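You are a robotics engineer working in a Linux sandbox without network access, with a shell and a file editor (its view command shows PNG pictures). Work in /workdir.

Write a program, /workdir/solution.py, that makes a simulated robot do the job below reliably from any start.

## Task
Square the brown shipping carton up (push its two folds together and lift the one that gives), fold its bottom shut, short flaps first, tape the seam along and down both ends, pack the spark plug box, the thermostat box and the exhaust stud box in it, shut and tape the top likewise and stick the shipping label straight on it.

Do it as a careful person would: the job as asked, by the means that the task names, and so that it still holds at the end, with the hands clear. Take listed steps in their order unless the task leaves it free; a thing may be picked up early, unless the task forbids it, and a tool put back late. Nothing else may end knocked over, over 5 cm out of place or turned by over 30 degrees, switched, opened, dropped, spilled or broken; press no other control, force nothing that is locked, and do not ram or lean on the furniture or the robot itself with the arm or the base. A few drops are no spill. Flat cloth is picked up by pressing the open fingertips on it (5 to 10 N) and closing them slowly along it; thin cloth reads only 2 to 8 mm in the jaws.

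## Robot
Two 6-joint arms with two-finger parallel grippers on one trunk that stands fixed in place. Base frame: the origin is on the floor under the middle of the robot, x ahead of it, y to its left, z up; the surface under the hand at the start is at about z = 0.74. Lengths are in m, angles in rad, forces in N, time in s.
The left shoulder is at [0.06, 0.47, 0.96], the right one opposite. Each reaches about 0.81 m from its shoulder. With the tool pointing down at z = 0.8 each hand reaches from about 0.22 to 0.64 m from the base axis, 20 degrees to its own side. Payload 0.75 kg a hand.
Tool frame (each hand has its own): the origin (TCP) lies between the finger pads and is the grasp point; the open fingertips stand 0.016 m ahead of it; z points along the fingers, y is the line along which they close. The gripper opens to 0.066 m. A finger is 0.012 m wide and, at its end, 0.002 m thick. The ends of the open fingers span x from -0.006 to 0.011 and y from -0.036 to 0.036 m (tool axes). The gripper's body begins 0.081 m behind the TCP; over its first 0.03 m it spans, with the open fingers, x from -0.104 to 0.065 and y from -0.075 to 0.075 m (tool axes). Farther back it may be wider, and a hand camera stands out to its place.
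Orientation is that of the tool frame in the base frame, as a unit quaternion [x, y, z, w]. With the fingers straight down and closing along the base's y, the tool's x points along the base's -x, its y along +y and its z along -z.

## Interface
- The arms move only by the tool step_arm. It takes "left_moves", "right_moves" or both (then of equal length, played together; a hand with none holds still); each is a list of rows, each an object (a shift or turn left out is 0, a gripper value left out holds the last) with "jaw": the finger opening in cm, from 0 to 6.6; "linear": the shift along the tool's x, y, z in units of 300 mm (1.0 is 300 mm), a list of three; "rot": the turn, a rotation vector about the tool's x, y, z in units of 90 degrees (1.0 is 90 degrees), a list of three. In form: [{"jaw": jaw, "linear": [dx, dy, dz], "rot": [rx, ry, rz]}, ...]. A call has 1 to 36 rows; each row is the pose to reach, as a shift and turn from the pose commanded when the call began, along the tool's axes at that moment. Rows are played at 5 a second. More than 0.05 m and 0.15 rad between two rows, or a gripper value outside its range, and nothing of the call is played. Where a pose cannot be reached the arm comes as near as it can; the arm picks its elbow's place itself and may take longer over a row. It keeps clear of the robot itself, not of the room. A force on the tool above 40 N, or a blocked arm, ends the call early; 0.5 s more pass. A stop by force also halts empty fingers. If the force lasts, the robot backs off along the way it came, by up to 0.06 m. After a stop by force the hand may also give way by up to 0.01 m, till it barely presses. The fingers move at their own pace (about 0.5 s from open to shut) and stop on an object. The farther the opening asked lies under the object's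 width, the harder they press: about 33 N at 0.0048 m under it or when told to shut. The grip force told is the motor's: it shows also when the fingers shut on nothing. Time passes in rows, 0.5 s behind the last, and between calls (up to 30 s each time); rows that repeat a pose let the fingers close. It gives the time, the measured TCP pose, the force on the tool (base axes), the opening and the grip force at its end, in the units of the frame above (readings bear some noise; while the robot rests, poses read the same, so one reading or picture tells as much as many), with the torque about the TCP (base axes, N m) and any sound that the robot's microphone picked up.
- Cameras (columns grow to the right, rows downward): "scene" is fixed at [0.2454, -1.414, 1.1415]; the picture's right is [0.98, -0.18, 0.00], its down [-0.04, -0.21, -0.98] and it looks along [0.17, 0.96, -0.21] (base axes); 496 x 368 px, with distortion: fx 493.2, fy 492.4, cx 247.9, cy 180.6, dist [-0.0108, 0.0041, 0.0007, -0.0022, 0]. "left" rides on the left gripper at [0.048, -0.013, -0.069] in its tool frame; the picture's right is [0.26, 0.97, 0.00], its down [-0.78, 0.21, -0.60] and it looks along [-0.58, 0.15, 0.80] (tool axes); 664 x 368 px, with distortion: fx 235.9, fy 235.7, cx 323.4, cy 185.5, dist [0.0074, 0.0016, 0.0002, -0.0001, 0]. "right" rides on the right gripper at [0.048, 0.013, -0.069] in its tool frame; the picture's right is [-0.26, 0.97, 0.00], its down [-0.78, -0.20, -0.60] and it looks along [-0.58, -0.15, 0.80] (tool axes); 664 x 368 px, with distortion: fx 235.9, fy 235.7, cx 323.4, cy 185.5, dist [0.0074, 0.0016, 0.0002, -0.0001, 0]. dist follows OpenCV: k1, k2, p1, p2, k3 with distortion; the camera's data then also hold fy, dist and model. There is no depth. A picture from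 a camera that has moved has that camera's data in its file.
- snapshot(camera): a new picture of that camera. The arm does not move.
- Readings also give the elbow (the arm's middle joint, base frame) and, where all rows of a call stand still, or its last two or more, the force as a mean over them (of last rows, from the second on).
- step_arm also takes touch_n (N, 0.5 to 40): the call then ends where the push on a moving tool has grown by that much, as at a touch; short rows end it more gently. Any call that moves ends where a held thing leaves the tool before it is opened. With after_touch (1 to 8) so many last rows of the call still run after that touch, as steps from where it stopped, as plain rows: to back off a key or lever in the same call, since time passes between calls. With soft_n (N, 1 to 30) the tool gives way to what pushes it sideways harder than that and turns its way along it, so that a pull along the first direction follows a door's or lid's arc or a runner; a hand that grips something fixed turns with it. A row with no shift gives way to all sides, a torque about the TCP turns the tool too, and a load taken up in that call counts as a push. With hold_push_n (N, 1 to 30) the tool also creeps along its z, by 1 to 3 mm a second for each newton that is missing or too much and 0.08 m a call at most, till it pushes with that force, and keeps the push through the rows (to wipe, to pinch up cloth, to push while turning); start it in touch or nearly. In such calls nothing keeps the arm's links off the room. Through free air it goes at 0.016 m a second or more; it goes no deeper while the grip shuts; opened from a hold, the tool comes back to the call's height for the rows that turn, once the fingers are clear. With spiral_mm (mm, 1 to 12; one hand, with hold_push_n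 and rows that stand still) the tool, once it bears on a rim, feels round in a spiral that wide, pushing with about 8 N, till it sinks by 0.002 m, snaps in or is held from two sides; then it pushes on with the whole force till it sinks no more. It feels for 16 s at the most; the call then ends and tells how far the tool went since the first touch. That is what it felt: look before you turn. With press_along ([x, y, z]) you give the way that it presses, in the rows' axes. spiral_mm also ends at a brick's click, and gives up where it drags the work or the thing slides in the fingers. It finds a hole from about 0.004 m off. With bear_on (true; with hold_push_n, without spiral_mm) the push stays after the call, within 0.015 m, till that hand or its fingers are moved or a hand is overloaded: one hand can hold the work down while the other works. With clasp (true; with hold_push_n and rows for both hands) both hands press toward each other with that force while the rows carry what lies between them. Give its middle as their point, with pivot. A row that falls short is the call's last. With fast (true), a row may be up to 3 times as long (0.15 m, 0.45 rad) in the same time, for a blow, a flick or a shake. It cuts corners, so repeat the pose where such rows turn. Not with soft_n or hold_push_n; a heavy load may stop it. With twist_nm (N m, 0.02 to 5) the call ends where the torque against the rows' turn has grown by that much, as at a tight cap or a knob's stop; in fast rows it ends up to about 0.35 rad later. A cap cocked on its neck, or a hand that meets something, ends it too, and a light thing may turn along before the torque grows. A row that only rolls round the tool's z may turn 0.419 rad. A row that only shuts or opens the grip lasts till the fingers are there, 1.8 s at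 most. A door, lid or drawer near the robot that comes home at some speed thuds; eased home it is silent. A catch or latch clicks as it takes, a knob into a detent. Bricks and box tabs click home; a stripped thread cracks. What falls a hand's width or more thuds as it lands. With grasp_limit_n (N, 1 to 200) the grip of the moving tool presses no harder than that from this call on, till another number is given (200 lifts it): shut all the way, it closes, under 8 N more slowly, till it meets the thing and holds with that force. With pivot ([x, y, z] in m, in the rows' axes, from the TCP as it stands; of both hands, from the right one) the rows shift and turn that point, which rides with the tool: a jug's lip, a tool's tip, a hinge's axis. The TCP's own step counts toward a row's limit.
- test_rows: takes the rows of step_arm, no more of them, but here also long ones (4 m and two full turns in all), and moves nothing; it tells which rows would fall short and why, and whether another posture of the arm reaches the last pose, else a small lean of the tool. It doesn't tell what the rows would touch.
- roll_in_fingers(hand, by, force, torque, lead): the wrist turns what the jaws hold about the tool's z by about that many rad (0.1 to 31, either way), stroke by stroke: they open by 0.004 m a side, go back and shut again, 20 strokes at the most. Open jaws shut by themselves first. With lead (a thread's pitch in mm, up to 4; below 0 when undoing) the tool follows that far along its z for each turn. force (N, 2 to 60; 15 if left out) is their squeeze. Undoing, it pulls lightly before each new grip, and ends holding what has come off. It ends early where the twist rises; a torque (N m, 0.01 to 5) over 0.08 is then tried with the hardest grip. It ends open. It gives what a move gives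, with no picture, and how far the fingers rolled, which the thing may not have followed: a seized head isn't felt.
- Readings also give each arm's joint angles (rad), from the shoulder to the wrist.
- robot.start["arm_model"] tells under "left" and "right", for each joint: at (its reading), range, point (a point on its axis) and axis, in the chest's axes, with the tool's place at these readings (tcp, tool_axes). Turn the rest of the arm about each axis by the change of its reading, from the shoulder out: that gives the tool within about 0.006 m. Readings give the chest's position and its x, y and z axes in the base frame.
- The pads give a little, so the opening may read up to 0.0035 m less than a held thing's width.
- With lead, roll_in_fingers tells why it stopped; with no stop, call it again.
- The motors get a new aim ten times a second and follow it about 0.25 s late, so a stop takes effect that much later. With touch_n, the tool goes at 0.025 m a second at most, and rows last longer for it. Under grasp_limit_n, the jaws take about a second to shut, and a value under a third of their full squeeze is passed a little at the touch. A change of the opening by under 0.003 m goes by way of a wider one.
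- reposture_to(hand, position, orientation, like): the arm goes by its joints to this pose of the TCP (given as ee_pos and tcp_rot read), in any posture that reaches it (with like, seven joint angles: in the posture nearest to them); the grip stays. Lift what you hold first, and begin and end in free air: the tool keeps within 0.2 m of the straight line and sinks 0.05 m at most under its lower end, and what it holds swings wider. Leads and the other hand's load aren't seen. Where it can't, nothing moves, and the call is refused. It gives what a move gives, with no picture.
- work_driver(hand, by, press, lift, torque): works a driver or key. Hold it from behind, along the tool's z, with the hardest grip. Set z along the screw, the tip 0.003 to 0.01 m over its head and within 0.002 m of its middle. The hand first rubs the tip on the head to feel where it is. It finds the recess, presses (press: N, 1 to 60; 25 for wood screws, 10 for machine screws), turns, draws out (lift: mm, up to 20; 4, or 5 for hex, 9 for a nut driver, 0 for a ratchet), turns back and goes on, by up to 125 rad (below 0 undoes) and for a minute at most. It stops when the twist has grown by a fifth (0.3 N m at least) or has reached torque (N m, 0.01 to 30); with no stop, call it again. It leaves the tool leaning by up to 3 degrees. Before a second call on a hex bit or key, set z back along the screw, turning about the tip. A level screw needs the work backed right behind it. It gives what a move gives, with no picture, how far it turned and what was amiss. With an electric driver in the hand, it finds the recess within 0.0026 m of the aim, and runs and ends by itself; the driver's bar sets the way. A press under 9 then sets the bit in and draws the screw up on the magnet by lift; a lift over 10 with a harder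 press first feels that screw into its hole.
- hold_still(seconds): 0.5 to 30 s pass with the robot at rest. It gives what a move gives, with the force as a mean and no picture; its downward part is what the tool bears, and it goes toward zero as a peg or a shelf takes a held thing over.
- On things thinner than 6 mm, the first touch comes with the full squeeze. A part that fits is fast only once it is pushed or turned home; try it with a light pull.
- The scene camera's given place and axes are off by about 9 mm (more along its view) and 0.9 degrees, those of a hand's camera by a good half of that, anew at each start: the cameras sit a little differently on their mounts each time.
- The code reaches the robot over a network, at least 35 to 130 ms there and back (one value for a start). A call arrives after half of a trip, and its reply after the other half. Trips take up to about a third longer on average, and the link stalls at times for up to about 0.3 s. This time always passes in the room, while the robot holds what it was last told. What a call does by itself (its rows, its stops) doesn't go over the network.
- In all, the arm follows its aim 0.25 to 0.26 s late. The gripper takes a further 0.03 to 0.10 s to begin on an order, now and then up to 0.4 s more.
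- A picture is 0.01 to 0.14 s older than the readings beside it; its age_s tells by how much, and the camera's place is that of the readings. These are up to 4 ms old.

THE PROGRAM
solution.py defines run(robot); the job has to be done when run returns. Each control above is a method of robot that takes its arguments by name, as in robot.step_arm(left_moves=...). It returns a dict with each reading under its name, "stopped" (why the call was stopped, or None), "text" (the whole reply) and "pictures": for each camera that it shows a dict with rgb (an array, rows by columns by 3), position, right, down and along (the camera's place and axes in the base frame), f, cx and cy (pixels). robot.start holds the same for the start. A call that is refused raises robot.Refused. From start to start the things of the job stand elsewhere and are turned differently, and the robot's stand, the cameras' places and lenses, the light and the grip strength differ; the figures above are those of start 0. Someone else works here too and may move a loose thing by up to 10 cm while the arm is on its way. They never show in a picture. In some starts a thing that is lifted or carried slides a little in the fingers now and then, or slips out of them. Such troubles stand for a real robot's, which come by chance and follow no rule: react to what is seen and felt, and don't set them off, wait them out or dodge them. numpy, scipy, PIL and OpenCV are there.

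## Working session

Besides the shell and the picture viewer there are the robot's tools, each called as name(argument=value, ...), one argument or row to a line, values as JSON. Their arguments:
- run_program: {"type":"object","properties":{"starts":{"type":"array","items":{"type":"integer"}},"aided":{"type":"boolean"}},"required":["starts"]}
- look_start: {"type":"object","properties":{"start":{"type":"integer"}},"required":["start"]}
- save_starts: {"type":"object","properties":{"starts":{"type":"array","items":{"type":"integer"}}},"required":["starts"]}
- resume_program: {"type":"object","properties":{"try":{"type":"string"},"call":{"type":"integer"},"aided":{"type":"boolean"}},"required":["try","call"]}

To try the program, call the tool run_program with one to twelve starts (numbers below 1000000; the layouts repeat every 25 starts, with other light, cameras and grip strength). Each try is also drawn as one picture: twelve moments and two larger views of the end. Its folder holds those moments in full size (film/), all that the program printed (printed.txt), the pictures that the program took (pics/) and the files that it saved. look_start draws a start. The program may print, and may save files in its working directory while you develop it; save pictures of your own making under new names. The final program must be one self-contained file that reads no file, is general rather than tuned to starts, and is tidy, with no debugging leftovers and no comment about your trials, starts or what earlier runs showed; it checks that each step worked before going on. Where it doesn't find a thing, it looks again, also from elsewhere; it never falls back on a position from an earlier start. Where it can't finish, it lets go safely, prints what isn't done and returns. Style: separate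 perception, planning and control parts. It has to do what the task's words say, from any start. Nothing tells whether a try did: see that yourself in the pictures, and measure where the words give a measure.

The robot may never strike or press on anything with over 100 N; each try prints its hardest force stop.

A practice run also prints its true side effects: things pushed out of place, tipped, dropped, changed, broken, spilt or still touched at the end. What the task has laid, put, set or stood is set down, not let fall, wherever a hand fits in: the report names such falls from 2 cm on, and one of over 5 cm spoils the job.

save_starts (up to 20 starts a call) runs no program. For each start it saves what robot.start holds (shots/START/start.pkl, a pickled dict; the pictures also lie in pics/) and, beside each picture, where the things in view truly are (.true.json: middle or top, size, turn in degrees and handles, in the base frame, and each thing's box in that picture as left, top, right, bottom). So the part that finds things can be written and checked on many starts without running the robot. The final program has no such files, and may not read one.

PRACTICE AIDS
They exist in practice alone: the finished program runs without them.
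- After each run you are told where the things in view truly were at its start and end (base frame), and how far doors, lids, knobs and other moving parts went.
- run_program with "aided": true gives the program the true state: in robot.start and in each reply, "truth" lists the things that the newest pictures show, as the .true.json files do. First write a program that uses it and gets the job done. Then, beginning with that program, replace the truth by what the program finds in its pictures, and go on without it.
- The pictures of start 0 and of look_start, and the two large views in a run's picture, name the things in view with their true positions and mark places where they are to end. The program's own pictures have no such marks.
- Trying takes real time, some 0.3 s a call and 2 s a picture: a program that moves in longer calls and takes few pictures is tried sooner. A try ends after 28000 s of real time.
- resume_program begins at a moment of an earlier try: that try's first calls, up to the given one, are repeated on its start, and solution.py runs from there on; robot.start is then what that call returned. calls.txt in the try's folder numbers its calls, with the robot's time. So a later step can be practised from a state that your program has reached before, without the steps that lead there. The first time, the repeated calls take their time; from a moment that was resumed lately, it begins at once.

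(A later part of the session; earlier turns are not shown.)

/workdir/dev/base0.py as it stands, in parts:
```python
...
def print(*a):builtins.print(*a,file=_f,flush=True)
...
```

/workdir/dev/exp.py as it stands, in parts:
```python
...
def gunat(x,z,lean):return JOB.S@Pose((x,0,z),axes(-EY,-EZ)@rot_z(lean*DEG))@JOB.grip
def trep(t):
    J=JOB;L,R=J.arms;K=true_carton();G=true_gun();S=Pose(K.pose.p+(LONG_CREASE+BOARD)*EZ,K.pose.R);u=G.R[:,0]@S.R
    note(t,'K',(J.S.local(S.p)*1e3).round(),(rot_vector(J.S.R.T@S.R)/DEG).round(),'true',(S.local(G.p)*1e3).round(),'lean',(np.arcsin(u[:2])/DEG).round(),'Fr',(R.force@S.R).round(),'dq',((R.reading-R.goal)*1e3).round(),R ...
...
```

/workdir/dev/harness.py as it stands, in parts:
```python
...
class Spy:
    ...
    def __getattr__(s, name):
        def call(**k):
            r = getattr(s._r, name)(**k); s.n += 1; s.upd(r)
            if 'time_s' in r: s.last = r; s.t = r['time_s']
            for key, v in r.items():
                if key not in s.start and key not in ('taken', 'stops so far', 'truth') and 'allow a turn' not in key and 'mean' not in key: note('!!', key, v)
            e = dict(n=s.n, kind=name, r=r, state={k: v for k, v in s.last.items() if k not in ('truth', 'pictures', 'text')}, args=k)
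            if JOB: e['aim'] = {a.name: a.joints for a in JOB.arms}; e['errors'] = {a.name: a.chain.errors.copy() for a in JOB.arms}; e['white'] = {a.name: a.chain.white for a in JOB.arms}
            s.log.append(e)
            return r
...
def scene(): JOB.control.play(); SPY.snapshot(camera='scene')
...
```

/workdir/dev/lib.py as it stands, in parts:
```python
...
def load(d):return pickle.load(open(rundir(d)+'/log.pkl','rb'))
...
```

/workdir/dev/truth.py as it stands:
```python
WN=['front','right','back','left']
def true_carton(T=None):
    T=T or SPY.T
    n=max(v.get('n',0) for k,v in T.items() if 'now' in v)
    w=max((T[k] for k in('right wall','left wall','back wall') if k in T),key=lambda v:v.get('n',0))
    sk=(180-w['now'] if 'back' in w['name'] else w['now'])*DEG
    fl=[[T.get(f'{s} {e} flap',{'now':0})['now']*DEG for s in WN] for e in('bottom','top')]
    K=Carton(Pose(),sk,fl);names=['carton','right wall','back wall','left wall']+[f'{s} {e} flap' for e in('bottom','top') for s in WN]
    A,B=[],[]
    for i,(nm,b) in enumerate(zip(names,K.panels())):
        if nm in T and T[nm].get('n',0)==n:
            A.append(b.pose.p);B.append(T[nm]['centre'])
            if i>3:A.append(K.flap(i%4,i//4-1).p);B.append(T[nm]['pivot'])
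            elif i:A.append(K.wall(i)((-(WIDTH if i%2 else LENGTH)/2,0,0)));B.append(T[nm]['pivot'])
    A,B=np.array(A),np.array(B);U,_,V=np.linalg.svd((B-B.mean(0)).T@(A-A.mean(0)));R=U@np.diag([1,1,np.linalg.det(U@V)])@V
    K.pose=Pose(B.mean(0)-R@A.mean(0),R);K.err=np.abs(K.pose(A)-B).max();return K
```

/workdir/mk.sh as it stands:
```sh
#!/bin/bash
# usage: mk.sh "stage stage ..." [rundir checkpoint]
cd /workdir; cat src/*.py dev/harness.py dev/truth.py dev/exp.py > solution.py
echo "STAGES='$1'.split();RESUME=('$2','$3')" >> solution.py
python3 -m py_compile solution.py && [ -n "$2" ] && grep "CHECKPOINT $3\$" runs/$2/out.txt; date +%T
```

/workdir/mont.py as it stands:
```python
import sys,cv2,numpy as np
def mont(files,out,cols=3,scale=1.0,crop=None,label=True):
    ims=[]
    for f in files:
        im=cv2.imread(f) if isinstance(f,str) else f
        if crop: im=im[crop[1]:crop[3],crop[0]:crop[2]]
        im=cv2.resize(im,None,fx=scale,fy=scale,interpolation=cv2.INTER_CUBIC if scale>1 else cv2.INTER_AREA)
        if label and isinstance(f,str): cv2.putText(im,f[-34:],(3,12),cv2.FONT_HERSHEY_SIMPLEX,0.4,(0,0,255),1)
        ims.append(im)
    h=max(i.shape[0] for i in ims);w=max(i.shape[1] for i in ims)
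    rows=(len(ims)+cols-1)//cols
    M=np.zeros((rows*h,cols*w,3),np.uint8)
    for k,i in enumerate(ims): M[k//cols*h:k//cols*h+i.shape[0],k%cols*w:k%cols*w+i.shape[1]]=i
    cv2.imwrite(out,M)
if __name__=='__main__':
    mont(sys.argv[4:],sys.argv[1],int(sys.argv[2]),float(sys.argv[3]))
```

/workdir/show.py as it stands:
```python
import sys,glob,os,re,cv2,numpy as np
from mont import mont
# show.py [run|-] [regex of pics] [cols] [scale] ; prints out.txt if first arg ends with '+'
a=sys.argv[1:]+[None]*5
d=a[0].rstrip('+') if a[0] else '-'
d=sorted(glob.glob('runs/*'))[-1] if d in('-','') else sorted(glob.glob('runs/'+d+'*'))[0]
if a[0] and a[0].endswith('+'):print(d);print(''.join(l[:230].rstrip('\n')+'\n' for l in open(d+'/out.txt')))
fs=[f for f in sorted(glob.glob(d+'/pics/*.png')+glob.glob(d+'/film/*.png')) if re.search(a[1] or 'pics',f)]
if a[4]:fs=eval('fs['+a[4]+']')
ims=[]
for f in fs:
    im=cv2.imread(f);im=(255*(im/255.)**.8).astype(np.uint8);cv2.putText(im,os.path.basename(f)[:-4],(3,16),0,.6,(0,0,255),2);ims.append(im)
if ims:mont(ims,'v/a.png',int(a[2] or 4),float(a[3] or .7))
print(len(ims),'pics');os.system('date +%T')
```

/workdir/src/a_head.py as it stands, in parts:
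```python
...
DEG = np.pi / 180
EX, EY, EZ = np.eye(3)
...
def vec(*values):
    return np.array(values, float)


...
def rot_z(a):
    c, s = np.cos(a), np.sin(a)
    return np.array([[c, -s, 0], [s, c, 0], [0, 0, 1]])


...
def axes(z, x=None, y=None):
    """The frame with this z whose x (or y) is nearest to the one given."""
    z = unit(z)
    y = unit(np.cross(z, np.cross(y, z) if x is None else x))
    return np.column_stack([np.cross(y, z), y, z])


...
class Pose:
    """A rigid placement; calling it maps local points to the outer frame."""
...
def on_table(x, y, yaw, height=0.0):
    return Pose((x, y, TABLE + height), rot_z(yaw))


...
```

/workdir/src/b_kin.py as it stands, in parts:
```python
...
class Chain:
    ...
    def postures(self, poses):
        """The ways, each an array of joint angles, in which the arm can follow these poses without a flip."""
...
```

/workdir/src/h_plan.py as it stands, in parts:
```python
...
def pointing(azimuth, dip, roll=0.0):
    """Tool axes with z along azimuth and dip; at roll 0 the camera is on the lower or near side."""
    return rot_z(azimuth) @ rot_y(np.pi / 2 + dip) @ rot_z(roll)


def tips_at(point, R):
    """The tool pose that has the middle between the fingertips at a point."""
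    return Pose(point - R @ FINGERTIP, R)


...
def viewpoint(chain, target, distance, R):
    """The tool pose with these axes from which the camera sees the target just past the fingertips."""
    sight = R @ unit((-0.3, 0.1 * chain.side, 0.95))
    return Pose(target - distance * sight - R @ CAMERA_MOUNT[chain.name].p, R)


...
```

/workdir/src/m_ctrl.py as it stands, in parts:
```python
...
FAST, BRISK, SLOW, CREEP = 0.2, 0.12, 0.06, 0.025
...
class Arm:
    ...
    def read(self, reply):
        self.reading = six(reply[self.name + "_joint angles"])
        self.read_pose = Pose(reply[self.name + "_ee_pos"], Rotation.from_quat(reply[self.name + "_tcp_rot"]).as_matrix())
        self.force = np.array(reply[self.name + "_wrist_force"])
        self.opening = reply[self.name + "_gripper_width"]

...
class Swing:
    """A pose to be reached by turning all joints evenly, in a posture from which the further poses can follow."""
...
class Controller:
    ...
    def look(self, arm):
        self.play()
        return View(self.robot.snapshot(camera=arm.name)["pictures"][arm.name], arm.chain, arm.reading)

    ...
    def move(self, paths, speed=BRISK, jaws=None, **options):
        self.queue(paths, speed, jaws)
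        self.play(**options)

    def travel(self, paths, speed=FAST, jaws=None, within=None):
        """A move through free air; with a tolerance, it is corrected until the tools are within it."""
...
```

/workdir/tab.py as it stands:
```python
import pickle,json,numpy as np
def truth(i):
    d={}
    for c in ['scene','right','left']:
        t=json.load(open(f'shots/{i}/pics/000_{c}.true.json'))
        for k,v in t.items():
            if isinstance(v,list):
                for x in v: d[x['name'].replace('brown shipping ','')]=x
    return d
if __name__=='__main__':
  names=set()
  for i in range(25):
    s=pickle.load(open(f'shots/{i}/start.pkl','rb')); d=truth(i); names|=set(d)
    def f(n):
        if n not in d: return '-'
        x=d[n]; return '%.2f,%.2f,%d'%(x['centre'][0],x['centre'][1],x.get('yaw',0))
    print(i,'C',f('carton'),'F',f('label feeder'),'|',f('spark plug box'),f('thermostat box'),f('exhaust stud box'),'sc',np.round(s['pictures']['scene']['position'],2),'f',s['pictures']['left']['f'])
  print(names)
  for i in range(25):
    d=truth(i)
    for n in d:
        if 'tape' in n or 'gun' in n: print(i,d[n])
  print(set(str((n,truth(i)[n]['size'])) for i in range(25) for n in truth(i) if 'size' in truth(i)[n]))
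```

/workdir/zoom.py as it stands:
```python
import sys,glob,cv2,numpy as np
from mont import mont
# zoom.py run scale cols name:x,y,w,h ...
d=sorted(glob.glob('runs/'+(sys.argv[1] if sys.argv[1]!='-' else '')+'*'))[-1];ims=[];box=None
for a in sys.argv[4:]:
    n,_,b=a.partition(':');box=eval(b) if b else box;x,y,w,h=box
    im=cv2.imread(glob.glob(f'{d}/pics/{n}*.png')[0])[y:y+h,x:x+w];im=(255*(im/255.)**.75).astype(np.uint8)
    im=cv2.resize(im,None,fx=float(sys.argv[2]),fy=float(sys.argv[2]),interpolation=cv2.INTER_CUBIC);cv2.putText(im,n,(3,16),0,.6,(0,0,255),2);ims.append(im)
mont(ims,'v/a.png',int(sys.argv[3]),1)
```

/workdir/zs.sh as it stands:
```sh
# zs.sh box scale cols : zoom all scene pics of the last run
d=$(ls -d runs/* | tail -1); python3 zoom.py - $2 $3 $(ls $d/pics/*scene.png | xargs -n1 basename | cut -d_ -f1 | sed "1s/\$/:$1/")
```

resume_program(
  try="032_start14",
  call=157,
  aided=true,
)

```text
start 14: the program ran to its end; ended at 307 s after 34 calls; force stops 1, the hardest at 40 N; side effects: pc carton back bottom is still touched; pc gun is still touched; picture: runs/034_start14/film.png
truly, at the start (base frame, m): brown shipping carton middle [0.38, -0.102, 0.742], turned -72.0 degrees; spark plug box middle [0.412, 0.134, 0.76], turned -172.0 degrees; brown shipping carton inside top [0.338, -0.117, 0.818], turned -72.0 degrees; thermostat box middle [0.337, 0.244, 0.76], turned -13.0 degrees; exhaust stud box middle [0.561, 0.061, 0.755], turned 36.0 degrees; shipping label middle [0.55, 0.197, 0.815], turned -88.0 degrees; brown shipping carton left wall middle [0.369, -0.069, 0.748], turned to 2.0 degrees (shut 90.0, open 0.0); brown shipping carton left bottom flap middle [0.288, -0.096, 0.748], turned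 to 0.0 degrees (shut 90.0, open 0.0); brown shipping carton front bottom flap middle [0.296, -0.131, 0.742], turned to 0.0 degrees (shut 90.0, open 0.0); brown shipping carton left top flap middle [0.449, -0.042, 0.748], turned to 0.0 degrees (shut 90.0, open 0.0); brown shipping carton front top flap middle [0.464, -0.074, 0.742], turned to 0.0 degrees (shut 90.0, open 0.0); brown shipping carton back wall middle [0.427, -0.245, 0.751], turned to 178.0 degrees (shut 90.0, open 0.0); brown shipping carton back bottom flap middle [0.343, -0.273, 0.751], turned to 0.0 degrees (shut 90.0, open 0.0); brown shipping carton back top flap middle [0.512, -0.216, 0.751], turned to 0.0 degrees (shut 90.0, open 0.0); brown shipping carton right wall middle [0.439, -0.278, 0.744], turned to 2.0 degrees (shut 90.0, open 0.0); brown shipping carton right bottom flap middle [0.358, -0.305, 0.744], turned to -0.0 degrees (shut 90.0, open 0.0)
truly, at the end (base frame, m): brown shipping carton middle [0.318, -0.133, 0.866], turned -61.0 degrees; spark plug box middle [0.412, 0.134, 0.76], turned -172.0 degrees; brown shipping carton inside top [0.385, -0.096, 0.911], turned -61.0 degrees; thermostat box middle [0.337, 0.244, 0.76], turned -13.0 degrees; exhaust stud box middle [0.561, 0.061, 0.755], turned 36.0 degrees; brown shipping carton back bottom flap middle [0.422, -0.083, 0.917], turned to 90.3 degrees (shut 90.0, open 0.0); red tape gun middle [0.288, 0.074, 1.049], turned -62.0 degrees; brown shipping carton back wall middle [0.455, -0.064, 0.866], turned to 92.6 degrees (shut 90.0, open 0.0); brown shipping carton left bottom flap middle [0.35, -0.035, 0.913], turned to 90.0 degrees (shut 90.0, open 0.0); brown shipping carton front bottom flap middle [0.351, -0.114, 0.917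], turned to 90.3 degrees (shut 90.0, open 0.0); brown shipping carton left wall middle [0.333, -0.001, 0.866], turned to 87.4 degrees (shut 90.0, open 0.0); brown shipping carton right bottom flap middle [0.424, -0.162, 0.913], turned to 90.0 degrees (shut 90.0, open 0.0); brown shipping carton right wall middle [0.441, -0.196, 0.866], turned to 87.4 degrees (shut 90.0, open 0.0); brown shipping carton left top flap middle [0.333, -0.001, 0.782], turned to 0.0 degrees (shut 90.0, open 0.0); brown shipping carton front top flap middle [0.318, -0.133, 0.778], turned to 0.6 degrees (shut 90.0, open 0.0); brown shipping carton right top flap middle [0.441, -0.197, 0.782], turned to -0.0 degrees (shut 90.0, open 0.0)
truly, parts that move: brown shipping carton left wall turns from 90 (shut) to 0 (open) degrees: 2 at the start, 2 to 87.4 on the way, 87.4 at the end; brown shipping carton left bottom flap turns from 90 (shut) to 0 (open) degrees: 0 at the start, 0 to 90 on the way, 90 at the end; brown shipping carton front bottom flap turns from 90 (shut) to 0 (open) degrees: 0 at the start, 0 to 90.3 on the way, 90.3 at the end; brown shipping carton left top flap turns from 90 (shut) to 0 (open) degrees: 0 at the start, 0 to 0 on the way, 0 at the end; brown shipping carton front top flap turns from 90 (shut) to 0 (open) degrees: 0 at the start, 0 to 1 on the way, 0.6 at the end; brown shipping carton back wall turns from 90 (shut) to 0 (open) degrees: 178 at the start, 92.6 to 178 on the way, 92.6 at the end; brown shipping carton back bottom flap turns from 90 (shut) to 0 (open) degrees: 0 at the start, 0 to 90.3 on the way, 90.3 at the end; brown shipping carton back top flap turns from 90 (shut) to 0 (open) degrees: 0 at the start, 0 to 0 on the way, 0 at the end
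ck tape2b 169
ck tape3 185
row 3 (right hand): the force on the tool passed its limit at 40 N (the readings are from after the stop); the commanded pose is now the measured one
```

```bash
cd /workdir && cat $(ls -d runs/* | tail -1)/out.txt | cut -c1-170; ./zs.sh 110,80,190,140 2.2 4
```

```text
[158 261s] ready K [-0 -1 -0] [-0 -0 0] true [136 -3 -63] lean [6 -1] Fr [-2 18 -2] dq [0 -6 7 -15 -1 9] 0.0218 Fl 11.0
[159 263s] (0.1, -0.062, 4) K [-0 -1 -0] [-0 -0 0] true [123 -1 -65] lean [8 -0] Fr [9 -12 -6] dq [-13 -2 5 -41 -12 -9] 0.0218 Fl 12.0
[160 266s] !! heard rip
[160 266s] (0.1, -0.03, 4) K [-0 -1 -0] [-0 -0 -0] true [125 -4 -38] lean [9 -1] Fr [4 3 -15] dq [-15 3 3 9 -11 -58] 0.0218 Fl 11.0
[161 268s] !! heard rip
[161 268s] (0.1, -0.003, 4) K [-0 -1 -0] [-0 -0 0] true [124 -5 -12] lean [9 -2] Fr [4 3 -16] dq [-15 5 7 -1 -9 -41] 0.0218 Fl 11.0
[162 270s] (0.105, 0.012, 6) K [-0 -1 -0] [-0 -0 0] true [107 -3 9] lean [6 -1] Fr [1 2 -14] dq [-3 -3 6 10 -0 -10] 0.0218 Fl 11.0
[163 271s] (0.1, 0.018, 6) K [-0 -1 -0] [-0 -0 0] true [103 -2 15] lean [7 -0] Fr [4 -4 -13] dq [-1 -4 6 6 -3 -1] 0.0218 Fl 11.0
[164 273s] (0.088, 0.016, 8) K [-0 -1 -0] [-0 -0 0] true [89 -1 12] lean [8 -0] Fr [6 -12 -11] dq [-6 -3 10 19 10 -12] 0.0218 Fl 11.0
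[166 275s] !! heard rip
[166 275s] (0.085, -0.005, 10) K [-0 -1 -0] [-0 -0 0] true [85 3 9] lean [10 1] Fr [0 0 13] dq [-5 -20 -9 3 7 -12] 0.0218 Fl 11.0
[167 278s] !! heard rip, rip
[167 278s] (0.04, -0.006, 10) K [-0 -1 -0] [-0 -0 0] true [46 5 9] lean [11 1] Fr [8 -9 2] dq [-12 -20 -11 9 8 -37] 0.0218 Fl 12.0
[168 278s] cpu 0.1
[169 279s] CHECKPOINT tape2b
[179 292s]    left over [0 -1 4]
[179 292s] side K [-0 -1 -0] [-0 -0 0] true [44 4 9] lean [10 1] Fr [3 -3 7] dq [-9 -17 -15 8 7 -28] 0.0218 Fl 15.0
[181 294s] !! heard rip
[181 294s] (0, -0.006, 15) K [-0 -1 -0] [-0 -0 0] true [8 4 8] lean [16 1] Fr [9 -9 3] dq [-5 -20 -7 -10 4 -21] 0.0218 Fl 14.0
[182 297s] !! heard rip
[182 297s] (-0.04, -0.006, 25) K [-0 -0 -0] [-0 -0 0] true [-30 2 8] lean [27 0] Fr [13 -10 1] dq [-9 -14 -9 -8 0 -38] 0.0218 Fl 14.0
[183 300s] !! heard rip
[183 300s] (-0.09, -0.006, 42) K [-0 -0 -0] [-0 -0 0] true [-78 -0 8] lean [46 -0] Fr [20 -12 -2] dq [-4 -15 8 -5 4 -37] 0.0218 Fl 13.0
[184 300s] cpu 0.2
[185 301s] !! heard rip
[185 301s] CHECKPOINT tape3
[186 304s] !! heard rip
[186 304s] (-0.112, -0.004, 48) K [-0 -0 -0] [-0 -0 0] true [-102 1 9] lean [52 -0] Fr [25 -14 -4] dq [-5 -10 9 -4 9 -30] 0.0218 Fl 13.0
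[187 305s] (-0.124, 0.0, 49) K [-0 -0 -0] [-0 -0 0] true [-127 -4 -6] lean [49 -1] Fr [29 -17 -11] dq [-2 5 2 18 5 1] 0.0218 Fl 12.0
[188 307s] !! stopped in row 3 (right hand) the force on the tool passed its limit at 40 N (the readings are from after the stop); the commanded pose is now the measured 
[188 307s] Traceback (most recent call last):
  File "solution.py", line 998, in run
    (getattr(JOB, name) if hasattr(JOB, name) else lambda: globals()[name](JOB))()
  File "solution.py", line 998, in <lambda>
    (getattr(JOB, name) if hasattr(JOB, name) else lambda: globals()[name](JOB))()
  File "solution.py", line 1261, in tape4
    c.move({R:gunat(*p)},CREEP);trep(p)
  File "solution.py", line 884, in move
    self.play(**options)
  File "solution.py", line 880, in play
    raise Blocked(trouble)
<run_path>.Blocked: stopped in row 3 (right hand): the force on the tool passed its limit at 40 N (the readings are from after the stop); the commanded pose is now the me
```

View /workdir/v/a.png

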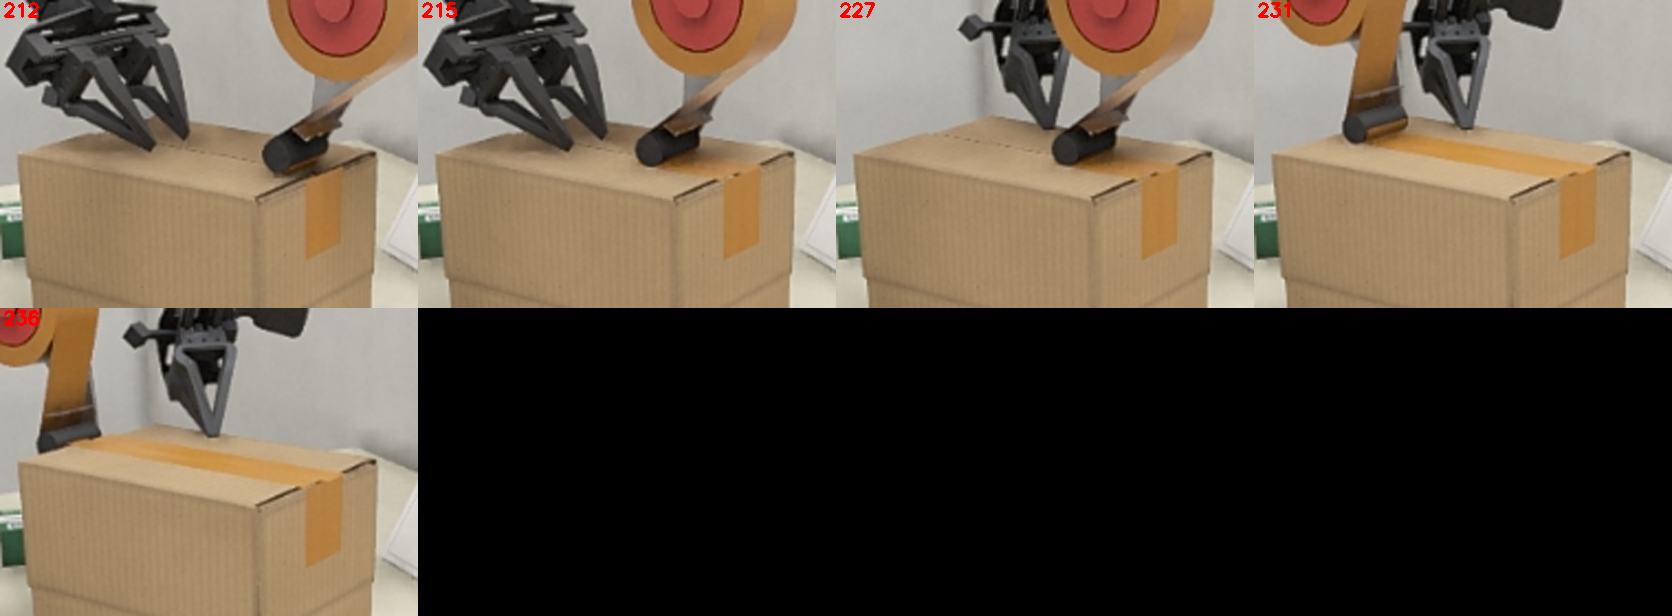

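```bash
cd /workdir && cat >> dev/exp.py <<'E'
def cutA(J):
    c=J.control;L,R=J.arms;S=J.S
    c.move({R:gunat(-.112,-.002,18)},SLOW);trep('edge')
    def at(r,a,lean):a*=DEG;return gunat(-.113-r*np.cos(a)-.0095*np.sin(a),-.002-r*np.sin(a)+.0095*np.cos(a),lean)
    for p in((.012,0,15),(.07,25,10),(.07,40,5),(.07,50,5),(.07,58,5),(.07,66,5),(.07,74,5),(.07,82,5),(.075,86,0)):
        c.move({R:at(*p)},CREEP*1.5);trep(p)
        if p[1]>0:scene()
    c.move({R:gunat(-.17,-.03,0)},SLOW);trep('off');c.move({R:gunat(-.15,.06,10)});scene();c.move({R:gunat(.08,.06,10)})
    c.move({L:L.aim+.05*EZ});c.travel({L:Swing(viewpoint(L.chain,S((-.11,0,-.02)),.22,pointing(S.yaw-.3,55*DEG)))});c.look(L);scene()
E
./mk.sh "tape3 cutA" 034_start14 tape3; Q=1 python3 dev/dry.py | tail -22
```

```text
[185 301s] CHECKPOINT tape3
23:34:01
ck cutA 212
 29s] cpu 0.1
[212 30s] CHECKPOINT cutA

186 [42 43 63 46 57 11] [ 79  15  81 122 -62  58]
187 [42 43 63 46 57 11] [ 79  14  79 124 -62  59]
188 [42 43 63 46 57 11] [ 81  19  77 123 -60  66]
190 [42 43 63 46 57 11] [ 78  15  87 122 -52  74]
192 [42 43 63 46 57 11] [ 78  14  90 121 -50  76]
194 [42 43 63 46 57 11] [ 77  13  92 119 -49  77]
196 [42 43 63 46 57 11] [ 76  13  94 118 -47  79]
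198 [42 43 63 46 57 11] [ 75  12  97 117 -46  80]
200 [42 43 63 46 57 11] [ 74  11  99 117 -45  80]
202 [42 43 63 46 57 11] [ 71   8 105 114 -38  86]
204 [42 43 63 46 57 11] [ 76  10  92 123 -47  76]
205 [42 43 63 46 57 11] [ 79  14  68 130 -66  53]
207 [42 43 63 46 57 11] [ 48 -12 101 147 -41  29]
208 [42 40 58 43 63 17] [ 48 -12 101 147 -41  29]
209 [ 50   1 107  23  43 -41] [ 48 -12 101 147 -41  29]
```

resume_program(
  try="034_start14",
  call=185,
  aided=true,
)

```text
start 14: the program ran to its end; ended at 330 s after 27 calls; force stops 0; side effects: pc gun is still touched; picture: runs/035_start14/film.png
truly, at the start (base frame, m): brown shipping carton middle [0.38, -0.102, 0.742], turned -72.0 degrees; spark plug box middle [0.412, 0.134, 0.76], turned -172.0 degrees; brown shipping carton inside top [0.338, -0.117, 0.818], turned -72.0 degrees; thermostat box middle [0.337, 0.244, 0.76], turned -13.0 degrees; exhaust stud box middle [0.561, 0.061, 0.755], turned 36.0 degrees; shipping label middle [0.55, 0.197, 0.815], turned -88.0 degrees; brown shipping carton left wall middle [0.369, -0.069, 0.748], turned to 2.0 degrees (shut 90.0, open 0.0); brown shipping carton left bottom flap middle [0.288, -0.096, 0.748], turned to 0.0 degrees (shut 90.0, open 0.0); brown shipping carton front bottom flap middle [0.296, -0.131, 0.742], turned to 0.0 degrees (shut 90.0, open 0.0); brown shipping carton left top flap middle [0.449, -0.042, 0.748], turned to 0.0 degrees (shut 90.0, open 0.0); brown shipping carton front top flap middle [0.464, -0.074, 0.742], turned to 0.0 degrees (shut 90.0, open 0.0); brown shipping carton back wall middle [0.427, -0.245, 0.751], turned to 178.0 degrees (shut 90.0, open 0.0); brown shipping carton back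 bottom flap middle [0.343, -0.273, 0.751], turned to 0.0 degrees (shut 90.0, open 0.0); brown shipping carton back top flap middle [0.512, -0.216, 0.751], turned to 0.0 degrees (shut 90.0, open 0.0); brown shipping carton right wall middle [0.439, -0.278, 0.744], turned to 2.0 degrees (shut 90.0, open 0.0); brown shipping carton right bottom flap middle [0.358, -0.305, 0.744], turned to -0.0 degrees (shut 90.0, open 0.0)
truly, at the end (base frame, m): brown shipping carton middle [0.319, -0.133, 0.866], turned -61.0 degrees; spark plug box middle [0.412, 0.134, 0.76], turned -172.0 degrees; brown shipping carton inside top [0.386, -0.095, 0.911], turned -61.0 degrees; thermostat box middle [0.337, 0.244, 0.76], turned -13.0 degrees; exhaust stud box middle [0.561, 0.061, 0.755], turned 36.0 degrees; shipping label middle [0.55, 0.197, 0.815], turned -88.0 degrees; red tape gun middle [0.436, -0.19, 1.126], turned -72.0 degrees; brown shipping carton left bottom flap middle [0.35, -0.035, 0.913], turned to 90.0 degrees (shut 90.0, open 0.0); brown shipping carton left wall middle [0.333, 0.0, 0.866], turned to 87.4 degrees (shut 90.0, open 0.0); brown shipping carton front bottom flap middle [0.352, -0.114, 0.917], turned to 90.3 degrees (shut 90.0, open 0.0); brown shipping carton back bottom flap middle [0.423, -0.082, 0.917], turned to 90.3 degrees (shut 90.0, open 0.0); brown shipping carton left top flap middle [0.333, 0.0, 0.782], turned to 0.0 degrees (shut 90.0, open 0.0); brown shipping carton right bottom flap middle [0.425, -0.162, 0.913], turned to 90.0 degrees (shut 90.0, open 0.0); brown shipping carton back wall middle [0.456, -0.064, 0.866], turned to 92.6 degrees (shut 90.0, open 0.0); brown shipping carton right wall middle [0.442, -0.196, 0.866], turned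 to 87.4 degrees (shut 90.0, open 0.0); brown shipping carton back top flap middle [0.455, -0.064, 0.778], turned to 1.8 degrees (shut 90.0, open 0.0)
truly, parts that move: brown shipping carton left wall turns from 90 (shut) to 0 (open) degrees: 2 at the start, 2 to 87.4 on the way, 87.4 at the end; brown shipping carton left bottom flap turns from 90 (shut) to 0 (open) degrees: 0 at the start, 0 to 90 on the way, 90 at the end; brown shipping carton front bottom flap turns from 90 (shut) to 0 (open) degrees: 0 at the start, 0 to 90.3 on the way, 90.3 at the end; brown shipping carton left top flap turns from 90 (shut) to 0 (open) degrees: 0 at the start, 0 to 0 on the way, 0 at the end; brown shipping carton front top flap turns from 90 (shut) to 0 (open) degrees: 0 at the start, 0 to 1 on the way, 0.3 at the end; brown shipping carton back wall turns from 90 (shut) to 0 (open) degrees: 178 at the start, 92.6 to 178 on the way, 92.6 at the end; brown shipping carton back bottom flap turns from 90 (shut) to 0 (open) degrees: 0 at the start, 0 to 90.3 on the way, 90.3 at the end; brown shipping carton back top flap turns from 90 (shut) to 0 (open) degrees: 0 at the start, 0 to 1.8 on the way, 1.8 at the end
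ck cutA 212
```

```bash
cd /workdir && cat $(ls -d runs/* | tail -1)/out.txt | cut -c1-130; ./zs.sh 90,80,190,140 2.0 4; cp v/a.png v/b.png; python3 show.py - 'pics.*left' 1 1.3
```

```text
[186 304s] edge K [-0 -0 -0] [-0 -0 0] true [-107 -3 9] lean [19 -0] Fr [-16 13 4] dq [-3 -22 -5 16 5 -12] 0.0218 Fl 12.0
[187 305s] (0.012, 0, 15) K [-0 -0 -0] [-0 -0 0] true [-126 -5 10] lean [15 -1] Fr [-0 -1 -13] dq [-4 -15 5 18 8 -2] 0.0218 Fl 12.
[188 308s] (0.07, 25, 10) K [-0 -0 -0] [-0 -0 0] true [-177 -6 -29] lean [11 -2] Fr [16 -12 -9] dq [-2 6 -3 16 -2 -13] 0.0218 Fl 1
[190 310s] (0.07, 40, 5) K [-0 -0 -0] [-0 -0 0] true [-173 -5 -39] lean [5 -1] Fr [-18 15 -0] dq [-0 -6 -6 19 -2 -6] 0.0218 Fl 12.
[192 311s] (0.07, 50, 5) K [-0 -0 -0] [-0 -0 0] true [-164 -4 -48] lean [5 -1] Fr [-18 14 -1] dq [-1 -9 -0 18 4 -5] 0.0218 Fl 12.0
[194 312s] (0.07, 58, 5) K [-0 -0 -0] [-0 -0 0] true [-164 -4 -48] lean [4 -0] Fr [-17 12 1] dq [5 -19 -4 15 8 5] 0.0218 Fl 12.0
[196 313s] (0.07, 66, 5) K [-0 -0 -0] [-0 -0 0] true [-166 -4 -46] lean [2 0] Fr [-18 11 3] dq [11 -26 -8 9 13 18] 0.0218 Fl 11.0
[198 314s] (0.07, 74, 5) K [-0 -0 -0] [-0 -0 0] true [-169 -4 -43] lean [-1 0] Fr [-19 10 7] dq [14 -33 -13 9 19 27] 0.0218 Fl 11.
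[200 315s] (0.07, 82, 5) K [-0 -0 -0] [-0 -0 0] true [-167 -6 -40] lean [-3 0] Fr [-19 10 9] dq [17 -41 -14 4 17 29] 0.0222 Fl 12.
[202 317s] (0.075, 86, 0) K [-0 -0 -0] [-0 -0 0] true [-173 -6 -29] lean [-12 -0] Fr [-16 10 12] dq [16 -53 -18 -2 16 32] 0.023 Fl
[204 320s] off K [-0 0 -0] [-0 -0 0] true [-176 -5 -35] lean [-2 -1] Fr [14 -11 -10] dq [-2 2 7 15 3 0] 0.0218 Fl 12.0
[211 329s] cpu 0.3
[212 330s] CHECKPOINT cutA
23:38:09
1 pics
```

View /workdir/v/b.png

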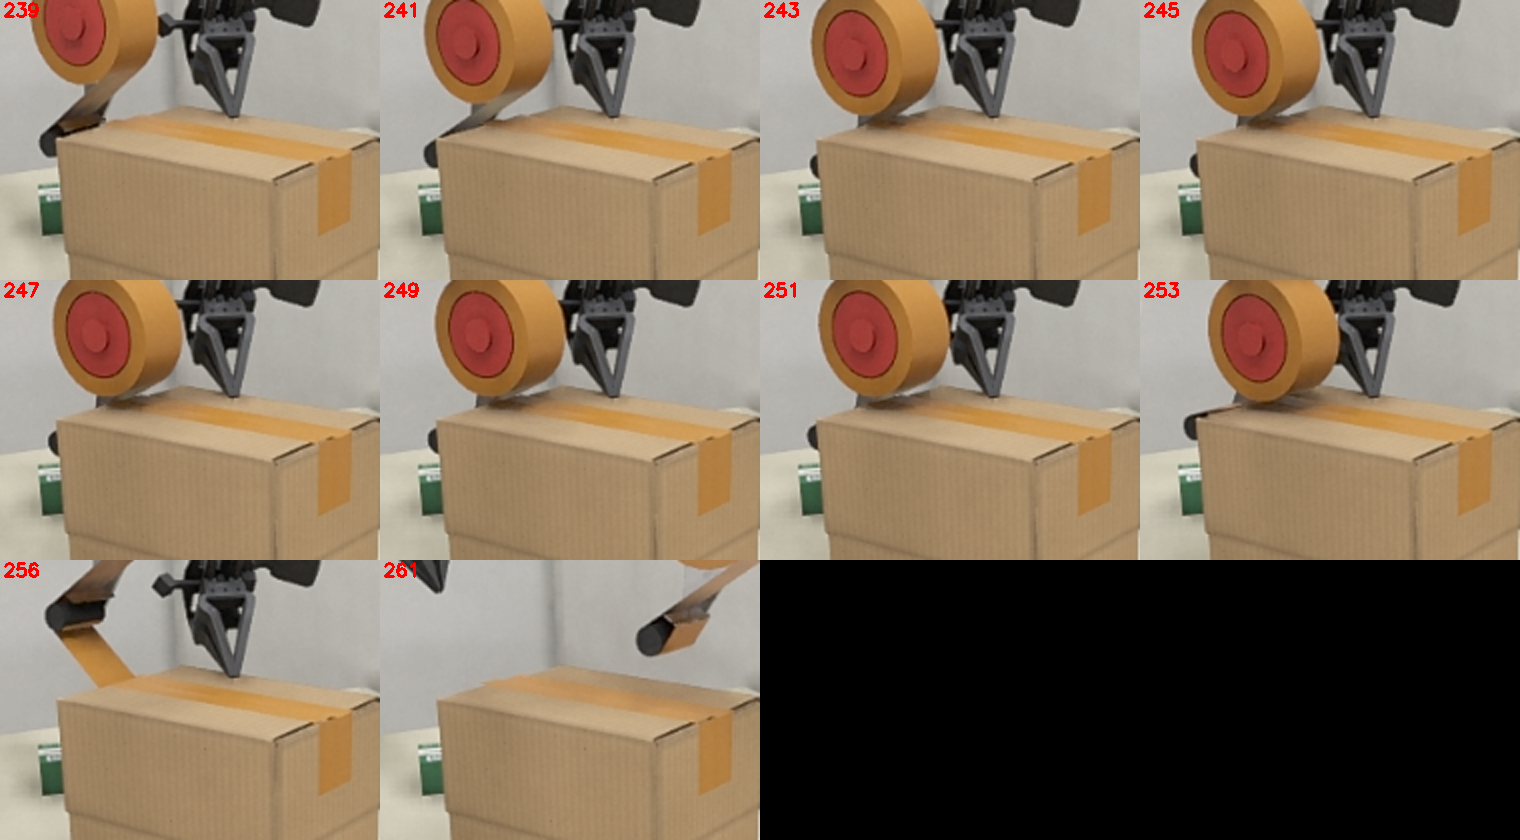

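View /workdir/v/a.png

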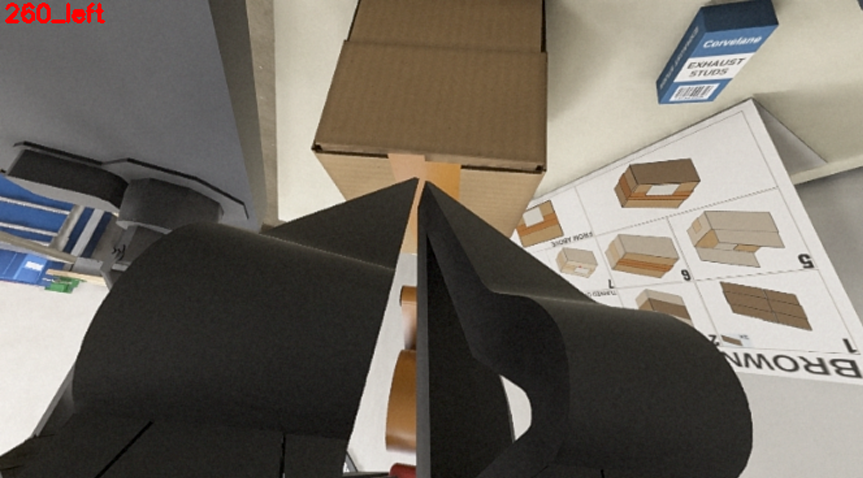

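```bash
cd /workdir && sed -i "s/if key not in s.start and key not in/if (key not in s.start or key == 'heard') and key not in/" dev/harness.py && python3 - <<'E'
import pickle
for e in pickle.load(open('runs/035_start14/log.pkl','rb')):
    if 'heard' in e['r']:print(e['n'],e['r']['heard'])
E
python3 zoom.py 035 4 2 260:270,90,130,90 261:190,80,100,70 256:100,80,100,70
```

```text
186 rip
207 snap
```

View /workdir/v/a.png

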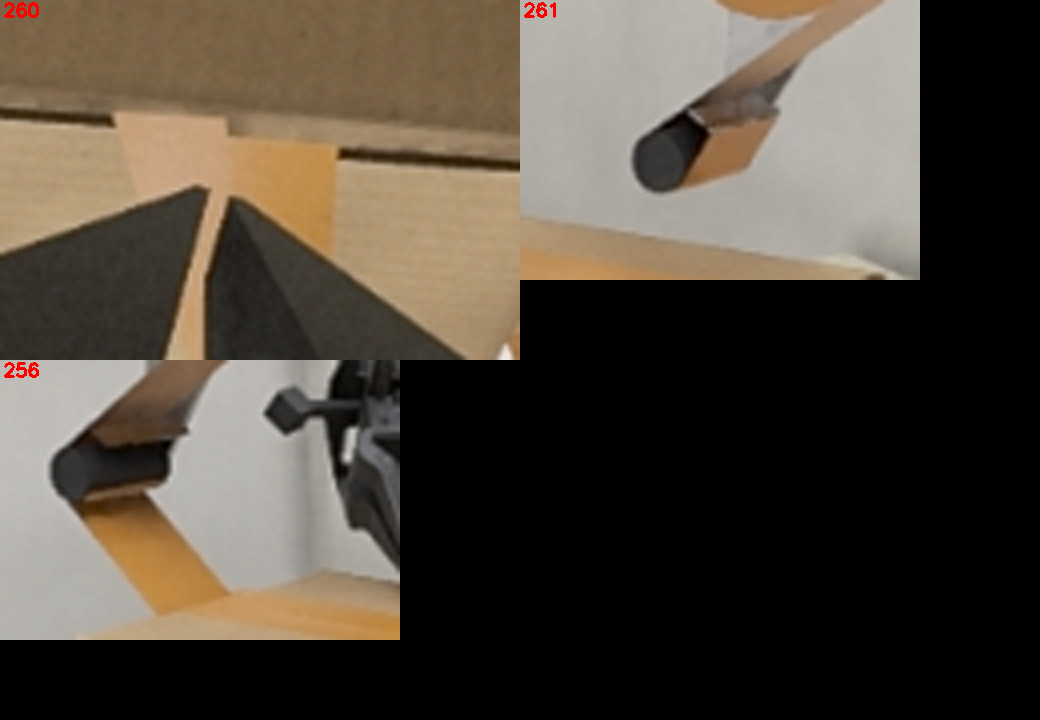

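```bash
cd /workdir && cat > dev/t8.py <<'E'
exec(open('/workdir/dev/lib.py').read())
GRIP=tips_at(vec(-.172,.035,-.023),pointing(0,57*DEG))
def marg(ch,poses,bends=(1,-1)):
    best=(-99,'none')
    for w in ch.postures(poses):
        if np.sign(w[0,4]) not in bends:continue
        w=w/DEG;m={'q2':w[:,2].min()-55,'q4':np.abs(w[:,4]).min()-8,'lim':min((w-ch.low/DEG).min(),(ch.high/DEG-w).min())}
        k=min(m,key=m.get);best=max(best,(round(m[k]),k+'+-'[int(w[0,4]<0)]))
    return best
for H in(.181,.1085):
  for x in(.36,.42):
    for y in(-.10,-.14,-.18):
      for yaw in(-45,-55,-65,-75):
        S=on_table(x,y,yaw*DEG,H)
        g=lambda x,z,l:S@Pose((x,0,z),axes(-EY,-EZ)@rot_z(l*DEG))@GRIP
        T=[g(*p) for p in((.135,-.062,6),(.1,-.062,4),(.1,.016,6),(.04,-.006,10),(-.04,-.006,25),(-.124,0,49),(-.102,-.06,52))]
        hold=[S@tips_at(vec(-.04,0,z),pointing(0,42*DEG)) for z in(.07,-.02)]
        side=[S@tips_at(vec(-.06,.06,z),pointing(-35*DEG,40*DEG,-90*DEG)) for z in(.03,-.02)]
        print(H,x,y,yaw,marg(RC,T,(-1,)),marg(RC,T,(1,)),marg(LC,hold),marg(LC,side))
E
python3 dev/t8.py | tr -d "',"; python3 tab.py | head -30
```

```text
0.181 0.36 -0.1 -45 (-99 none) (-99 none) (16 q4-) (17 q4+)
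0.181 0.36 -0.1 -55 (-99 none) (-99 none) (6 q4+) (29 q4+)
0.181 0.36 -0.1 -65 (-99 none) (-99 none) (4 q4+) (24 q2+)
0.181 0.36 -0.1 -75 (-99 none) (-99 none) (11 q4-) (9 q2+)
0.181 0.36 -0.14 -45 (-99 none) (-99 none) (15 q2-) (16 q4+)
0.181 0.36 -0.14 -55 (-99 none) (-99 none) (11 q4+) (26 q2+)
0.181 0.36 -0.14 -65 (-6 q2-) (-6 q2+) (8 q4+) (14 q2+)
0.181 0.36 -0.14 -75 (-99 none) (-99 none) (13 q4+) (-4 q2+)
0.181 0.36 -0.18 -45 (-99 none) (-99 none) (0 q2-) (16 q4+)
0.181 0.36 -0.18 -55 (-99 none) (-99 none) (5 q2+) (15 q2+)
0.181 0.36 -0.18 -65 (1 lim-) (-99 none) (7 q2+) (1 q2+)
0.181 0.36 -0.18 -75 (-11 q2-) (-11 q2+) (5 q2+) (-24 q2-)
0.181 0.42 -0.1 -45 (-99 none) (-99 none) (14 q4+) (23 q4+)
0.181 0.42 -0.1 -55 (-99 none) (-99 none) (7 q4+) (21 q2+)
0.181 0.42 -0.1 -65 (-99 none) (-99 none) (9 q4+) (6 q2+)
0.181 0.42 -0.1 -75 (-99 none) (-99 none) (18 q4+) (-17 q2+)
0.181 0.42 -0.14 -45 (-99 none) (-99 none) (7 q2-) (22 q2+)
0.181 0.42 -0.14 -55 (-99 none) (-99 none) (10 q2+) (11 q2+)
0.181 0.42 -0.14 -65 (-9 q2-) (-9 q2+) (10 q2+) (-6 q2+)
0.181 0.42 -0.14 -75 (-99 none) (-99 none) (6 q2-) (-99 none)
0.181 0.42 -0.18 -45 (-99 none) (-99 none) (-12 q2-) (11 q2-)
0.181 0.42 -0.18 -55 (-99 none) (-99 none) (-7 q2+) (-2 q2-)
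0.181 0.42 -0.18 -65 (-99 none) (-99 none) (-6 q2+) (-28 q2-)
0.181 0.42 -0.18 -75 (-18 q2-) (-18 q2+) (-10 q2-) (-99 none)
0.1085 0.36 -0.1 -45 (-99 none) (-99 none) (11 q4-) (15 q4+)
0.1085 0.36 -0.1 -55 (-3 q4-) (-3 q4+) (0 q4-) (26 q4+)
0.1085 0.36 -0.1 -65 (-24 q2-) (-24 q2+) (-5 q4+) (21 lim+)
0.1085 0.36 -0.1 -75 (-99 none) (-99 none) (6 q4-) (14 lim+)
0.1085 0.36 -0.14 -45 (-99 none) (-99 none) (14 q4-) (13 q4+)
0.1085 0.36 -0.14 -55 (-99 none) (-99 none) (4 q4-) (22 lim+)
0.1085 0.36 -0.14 -65 (3 q2-) (3 q2+) (-2 q4+) (16 lim+)
0.1085 0.36 -0.14 -75 (-99 none) (-99 none) (6 q4-) (2 q2+)
0.1085 0.36 -0.18 -45 (-99 none) (-99 none) (8 q2-) (11 q4+)
0.1085 0.36 -0.18 -55 (-99 none) (-99 none) (9 q4-) (17 lim+)
0.1085 0.36 -0.18 -65 (-1 q4-) (-1 q4+) (4 q4+) (7 q2+)
0.1085 0.36 -0.18 -75 (-2 q2-) (-2 q2+) (9 q4-) (-14 q2+)
0.1085 0.42 -0.1 -45 (-99 none) (-99 none) (7 q4-) (20 q4+)
0.1085 0.42 -0.1 -55 (-99 none) (-99 none) (-2 q4+) (19 lim+)
0.1085 0.42 -0.1 -65 (-99 none) (-99 none) (2 q4-) (12 q2+)
0.1085 0.42 -0.1 -75 (-99 none) (-99 none) (12 q4-) (-9 q2+)
0.1085 0.42 -0.14 -45 (-99 none) (-99 none) (12 q4-) (18 q4+)
0.1085 0.42 -0.14 -55 (-99 none) (-99 none) (4 q4+) (15 lim+)
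0.1085 0.42 -0.14 -65 (-2 q4-) (-2 q4+) (5 q4+) (0 q2+)
0.1085 0.42 -0.14 -75 (-99 none) (-99 none) (13 q4-) (-99 none)
0.1085 0.42 -0.18 -45 (-99 none) (-99 none) (-1 q2-) (15 lim+)
0.1085 0.42 -0.18 -55 (-99 none) (-99 none) (3 q2+) (4 q2+)
0.1085 0.42 -0.18 -65 (-99 none) (-99 none) (3 q2+) (-99 none)
0.1085 0.42 -0.18 -75 (-7 q2-) (-7 q2+) (0 q2-) (-99 none)
0 C 0.44,-0.21,-77 F 0.61,0.01,-63 | 0.34,0.03,40 0.35,0.18,-137 0.53,0.16,66 sc [ 0.25 -1.41  1.14] f 235.9
1 C 0.47,-0.11,-109 F 0.57,0.13,-90 | 0.41,0.09,157 0.31,0.18,69 0.44,0.20,131 sc [-0.23  0.54  1.19] f 235.9
2 C 0.42,-0.08,-101 F 0.66,0.10,-66 | 0.55,0.28,171 0.35,0.17,173 0.49,0.12,145 sc [0.12 0.78 1.17] f 235.9
3 C - F - | 0.47,0.07,150 0.37,0.21,140 0.58,0.05,-68 sc [0.11 1.15 1.08] f 235.9
4 C 0.48,-0.17,-87 F 0.57,0.13,-90 | 0.45,0.23,-10 0.55,-0.02,-78 0.44,0.06,-145 sc [-0.01 -1.18  1.19] f 235.9
5 C 0.38,-0.13,-70 F - | 0.46,0.07,153 0.30,0.12,37 0.44,0.21,-33 sc [ 0.12 -0.95  1.18] f 235.9
6 C 0.44,-0.25,-129 F 0.58,-0.04,-70 | 0.41,-0.04,-76 0.45,0.09,-90 0.38,0.20,91 sc [-0.01 -0.3   2.11] f 235.9
7 C 0.38,-0.14,-87 F 0.56,0.14,-89 | 0.35,0.10,-70 0.42,0.20,133 0.59,-0.05,-95 sc [-0.06 -0.1   2.07] f 235.9
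8 C 0.35,-0.06,-91 F - | 0.33,0.17,22 0.45,0.13,-173 0.45,0.30,-9 sc [ 0.02 -0.84  1.27] f 235.9
9 C - F - | 0.41,0.10,18 0.40,0.28,118 0.50,0.11,32 sc [ 0.37 -0.7   1.56] f 235.9
10 C 0.28,-0.17,-86 F 0.62,0.00,-92 | 0.44,0.00,32 0.35,0.22,39 0.31,0.01,-75 sc [ 0.09 -0.17  1.85] f 235.9
11 C 0.36,-0.14,-63 F - | 0.31,0.11,92 0.37,0.27,39 0.40,0.06,11 sc [ 0.12 -0.86  1.28] f 235.9
12 C 0.34,-0.15,-61 F 0.58,0.16,-89 | 0.56,0.02,13 0.47,0.19,-84 0.41,0.06,167 sc [ 0.09 -0.91  1.1 ] f 235.9
13 C 0.41,-0.11,-58 F - | 0.43,0.26,-136 0.34,0.10,37 0.49,0.10,47 sc [ 0.22 -0.93  1.16] f 235.9
14 C 0.38,-0.10,-72 F - | 0.41,0.13,-172 0.34,0.24,-13 0.56,0.06,36 sc [ 0.07 -0.84  1.13] f 235.9
15 C 0.39,-0.14,-109 F 0.53,0.06,-90 | 0.39,0.22,22 0.29,0.26,175 0.37,0.05,-131 sc [0.09 0.11 1.76] f 235.9
16 C 0.39,-0.14,-95 F 0.57,0.13,-90 | 0.40,0.22,12 0.30,0.08,145 0.45,0.01,71 sc [0.12 0.74 1.26] f 235.9
17 C 0.51,-0.04,-85 F 0.62,0.22,-93 | 0.31,0.12,139 0.35,0.35,-165 0.47,0.13,-38 sc [ 0.12 -0.75  1.29] f 235.9
18 C 0.39,-0.10,-81 F - | 0.31,0.13,-174 0.46,0.28,-110 0.45,0.12,39 sc [-0.01 -1.24  1.21] f 235.9
19 C 0.38,-0.13,-104 F - | 0.56,-0.03,11 0.33,0.22,-18 0.30,0.05,-148 sc [ 0.1  -0.95  1.1 ] f 235.9
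20 C 0.39,-0.12,-90 F 0.57,0.13,-90 | 0.38,0.03,-97 0.31,0.23,28 0.39,0.16,-167 sc [-0.   -0.23  2.11] f 235.9
21 C 0.40,-0.24,-69 F 0.55,0.05,-115 | 0.33,-0.01,-57 0.40,0.11,29 0.36,0.21,84 sc [ 0.09 -0.95  1.05] f 235.9
22 C - F 0.64,0.11,-110 | 0.33,-0.00,-92 0.43,0.04,0 0.33,-0.17,59 sc [ 0.11 -0.97  1.09] f 235.9
23 C - F 0.50,0.33,-68 | 0.36,0.24,179 0.32,0.38,-68 0.47,0.14,150 sc [ 0.32 -0.8   1.25] f 235.9
24 C 0.47,-0.16,-89 F - | 0.37,0.08,50 0.49,0.18,134 0.50,0.05,110 sc [0.06 0.91 1.68] f 235.9
{'spark plug box', 'carton back top flap', 'shipping label', 'red tape gun', 'thermostat box', 'carton front bottom flap', 'carton inside', 'carton', 'carton back bottom flap', 'leaflet', 'carton left top flap', 'carton right wall', 'carton right bottom flap', 'label feeder', 'carton right top flap', 'exhaust stud box', 'carton left bottom flap', 'carton back wall', 'carton left wall', 'carton front top flap'}
6 {'name': 'red tape gun', 'centre': [0.404, -0.636, 0.769], 'size': [0.307, 0.125, 0.058], 'yaw': 10.0, 'tilt': 0, 'foot_top_z': [0.74, 0.798], 'handles': [[0.315, -0.669, 0.769]]}
10 {'name': 'red tape gun', 'centre': [0.404, -0.586, 0.769], 'size': [0.307, 0.125, 0.058], 'yaw': 10.0, 'tilt': 0, 'foot_top_z': [0.74, 0.798], 'handles': [[0.315, -0.619, 0.769]]}
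24 {'name': 'red tape gun', 'centre': [0.504, -0.536, 0.769], 'size': [0.307, 0.125, 0.058], 'yaw': 10.0, 'tilt': 0, 'foot_top_z': [0.74, 0.798], 'handles': [[0.415, -0.569, 0.769]]}
{"('shipping label', [0.064, 0.1, 0.0])", "('thermostat box', [0.056, 0.07, 0.04])", "('carton', [0.22, 0.101, 0.004])", "('leaflet', [0.42, 0.193, 0.265])", "('spark plug box', [0.048, 0.092, 0.04])", "('red tape gun', [0.307, 0.125, 0.058])", "('exhaust stud box', [0.045, 0.075, 0.03])", "('label feeder', [0.12, 0.118, 0.075])", "('carton inside', [0.208, 0.138])"}
```

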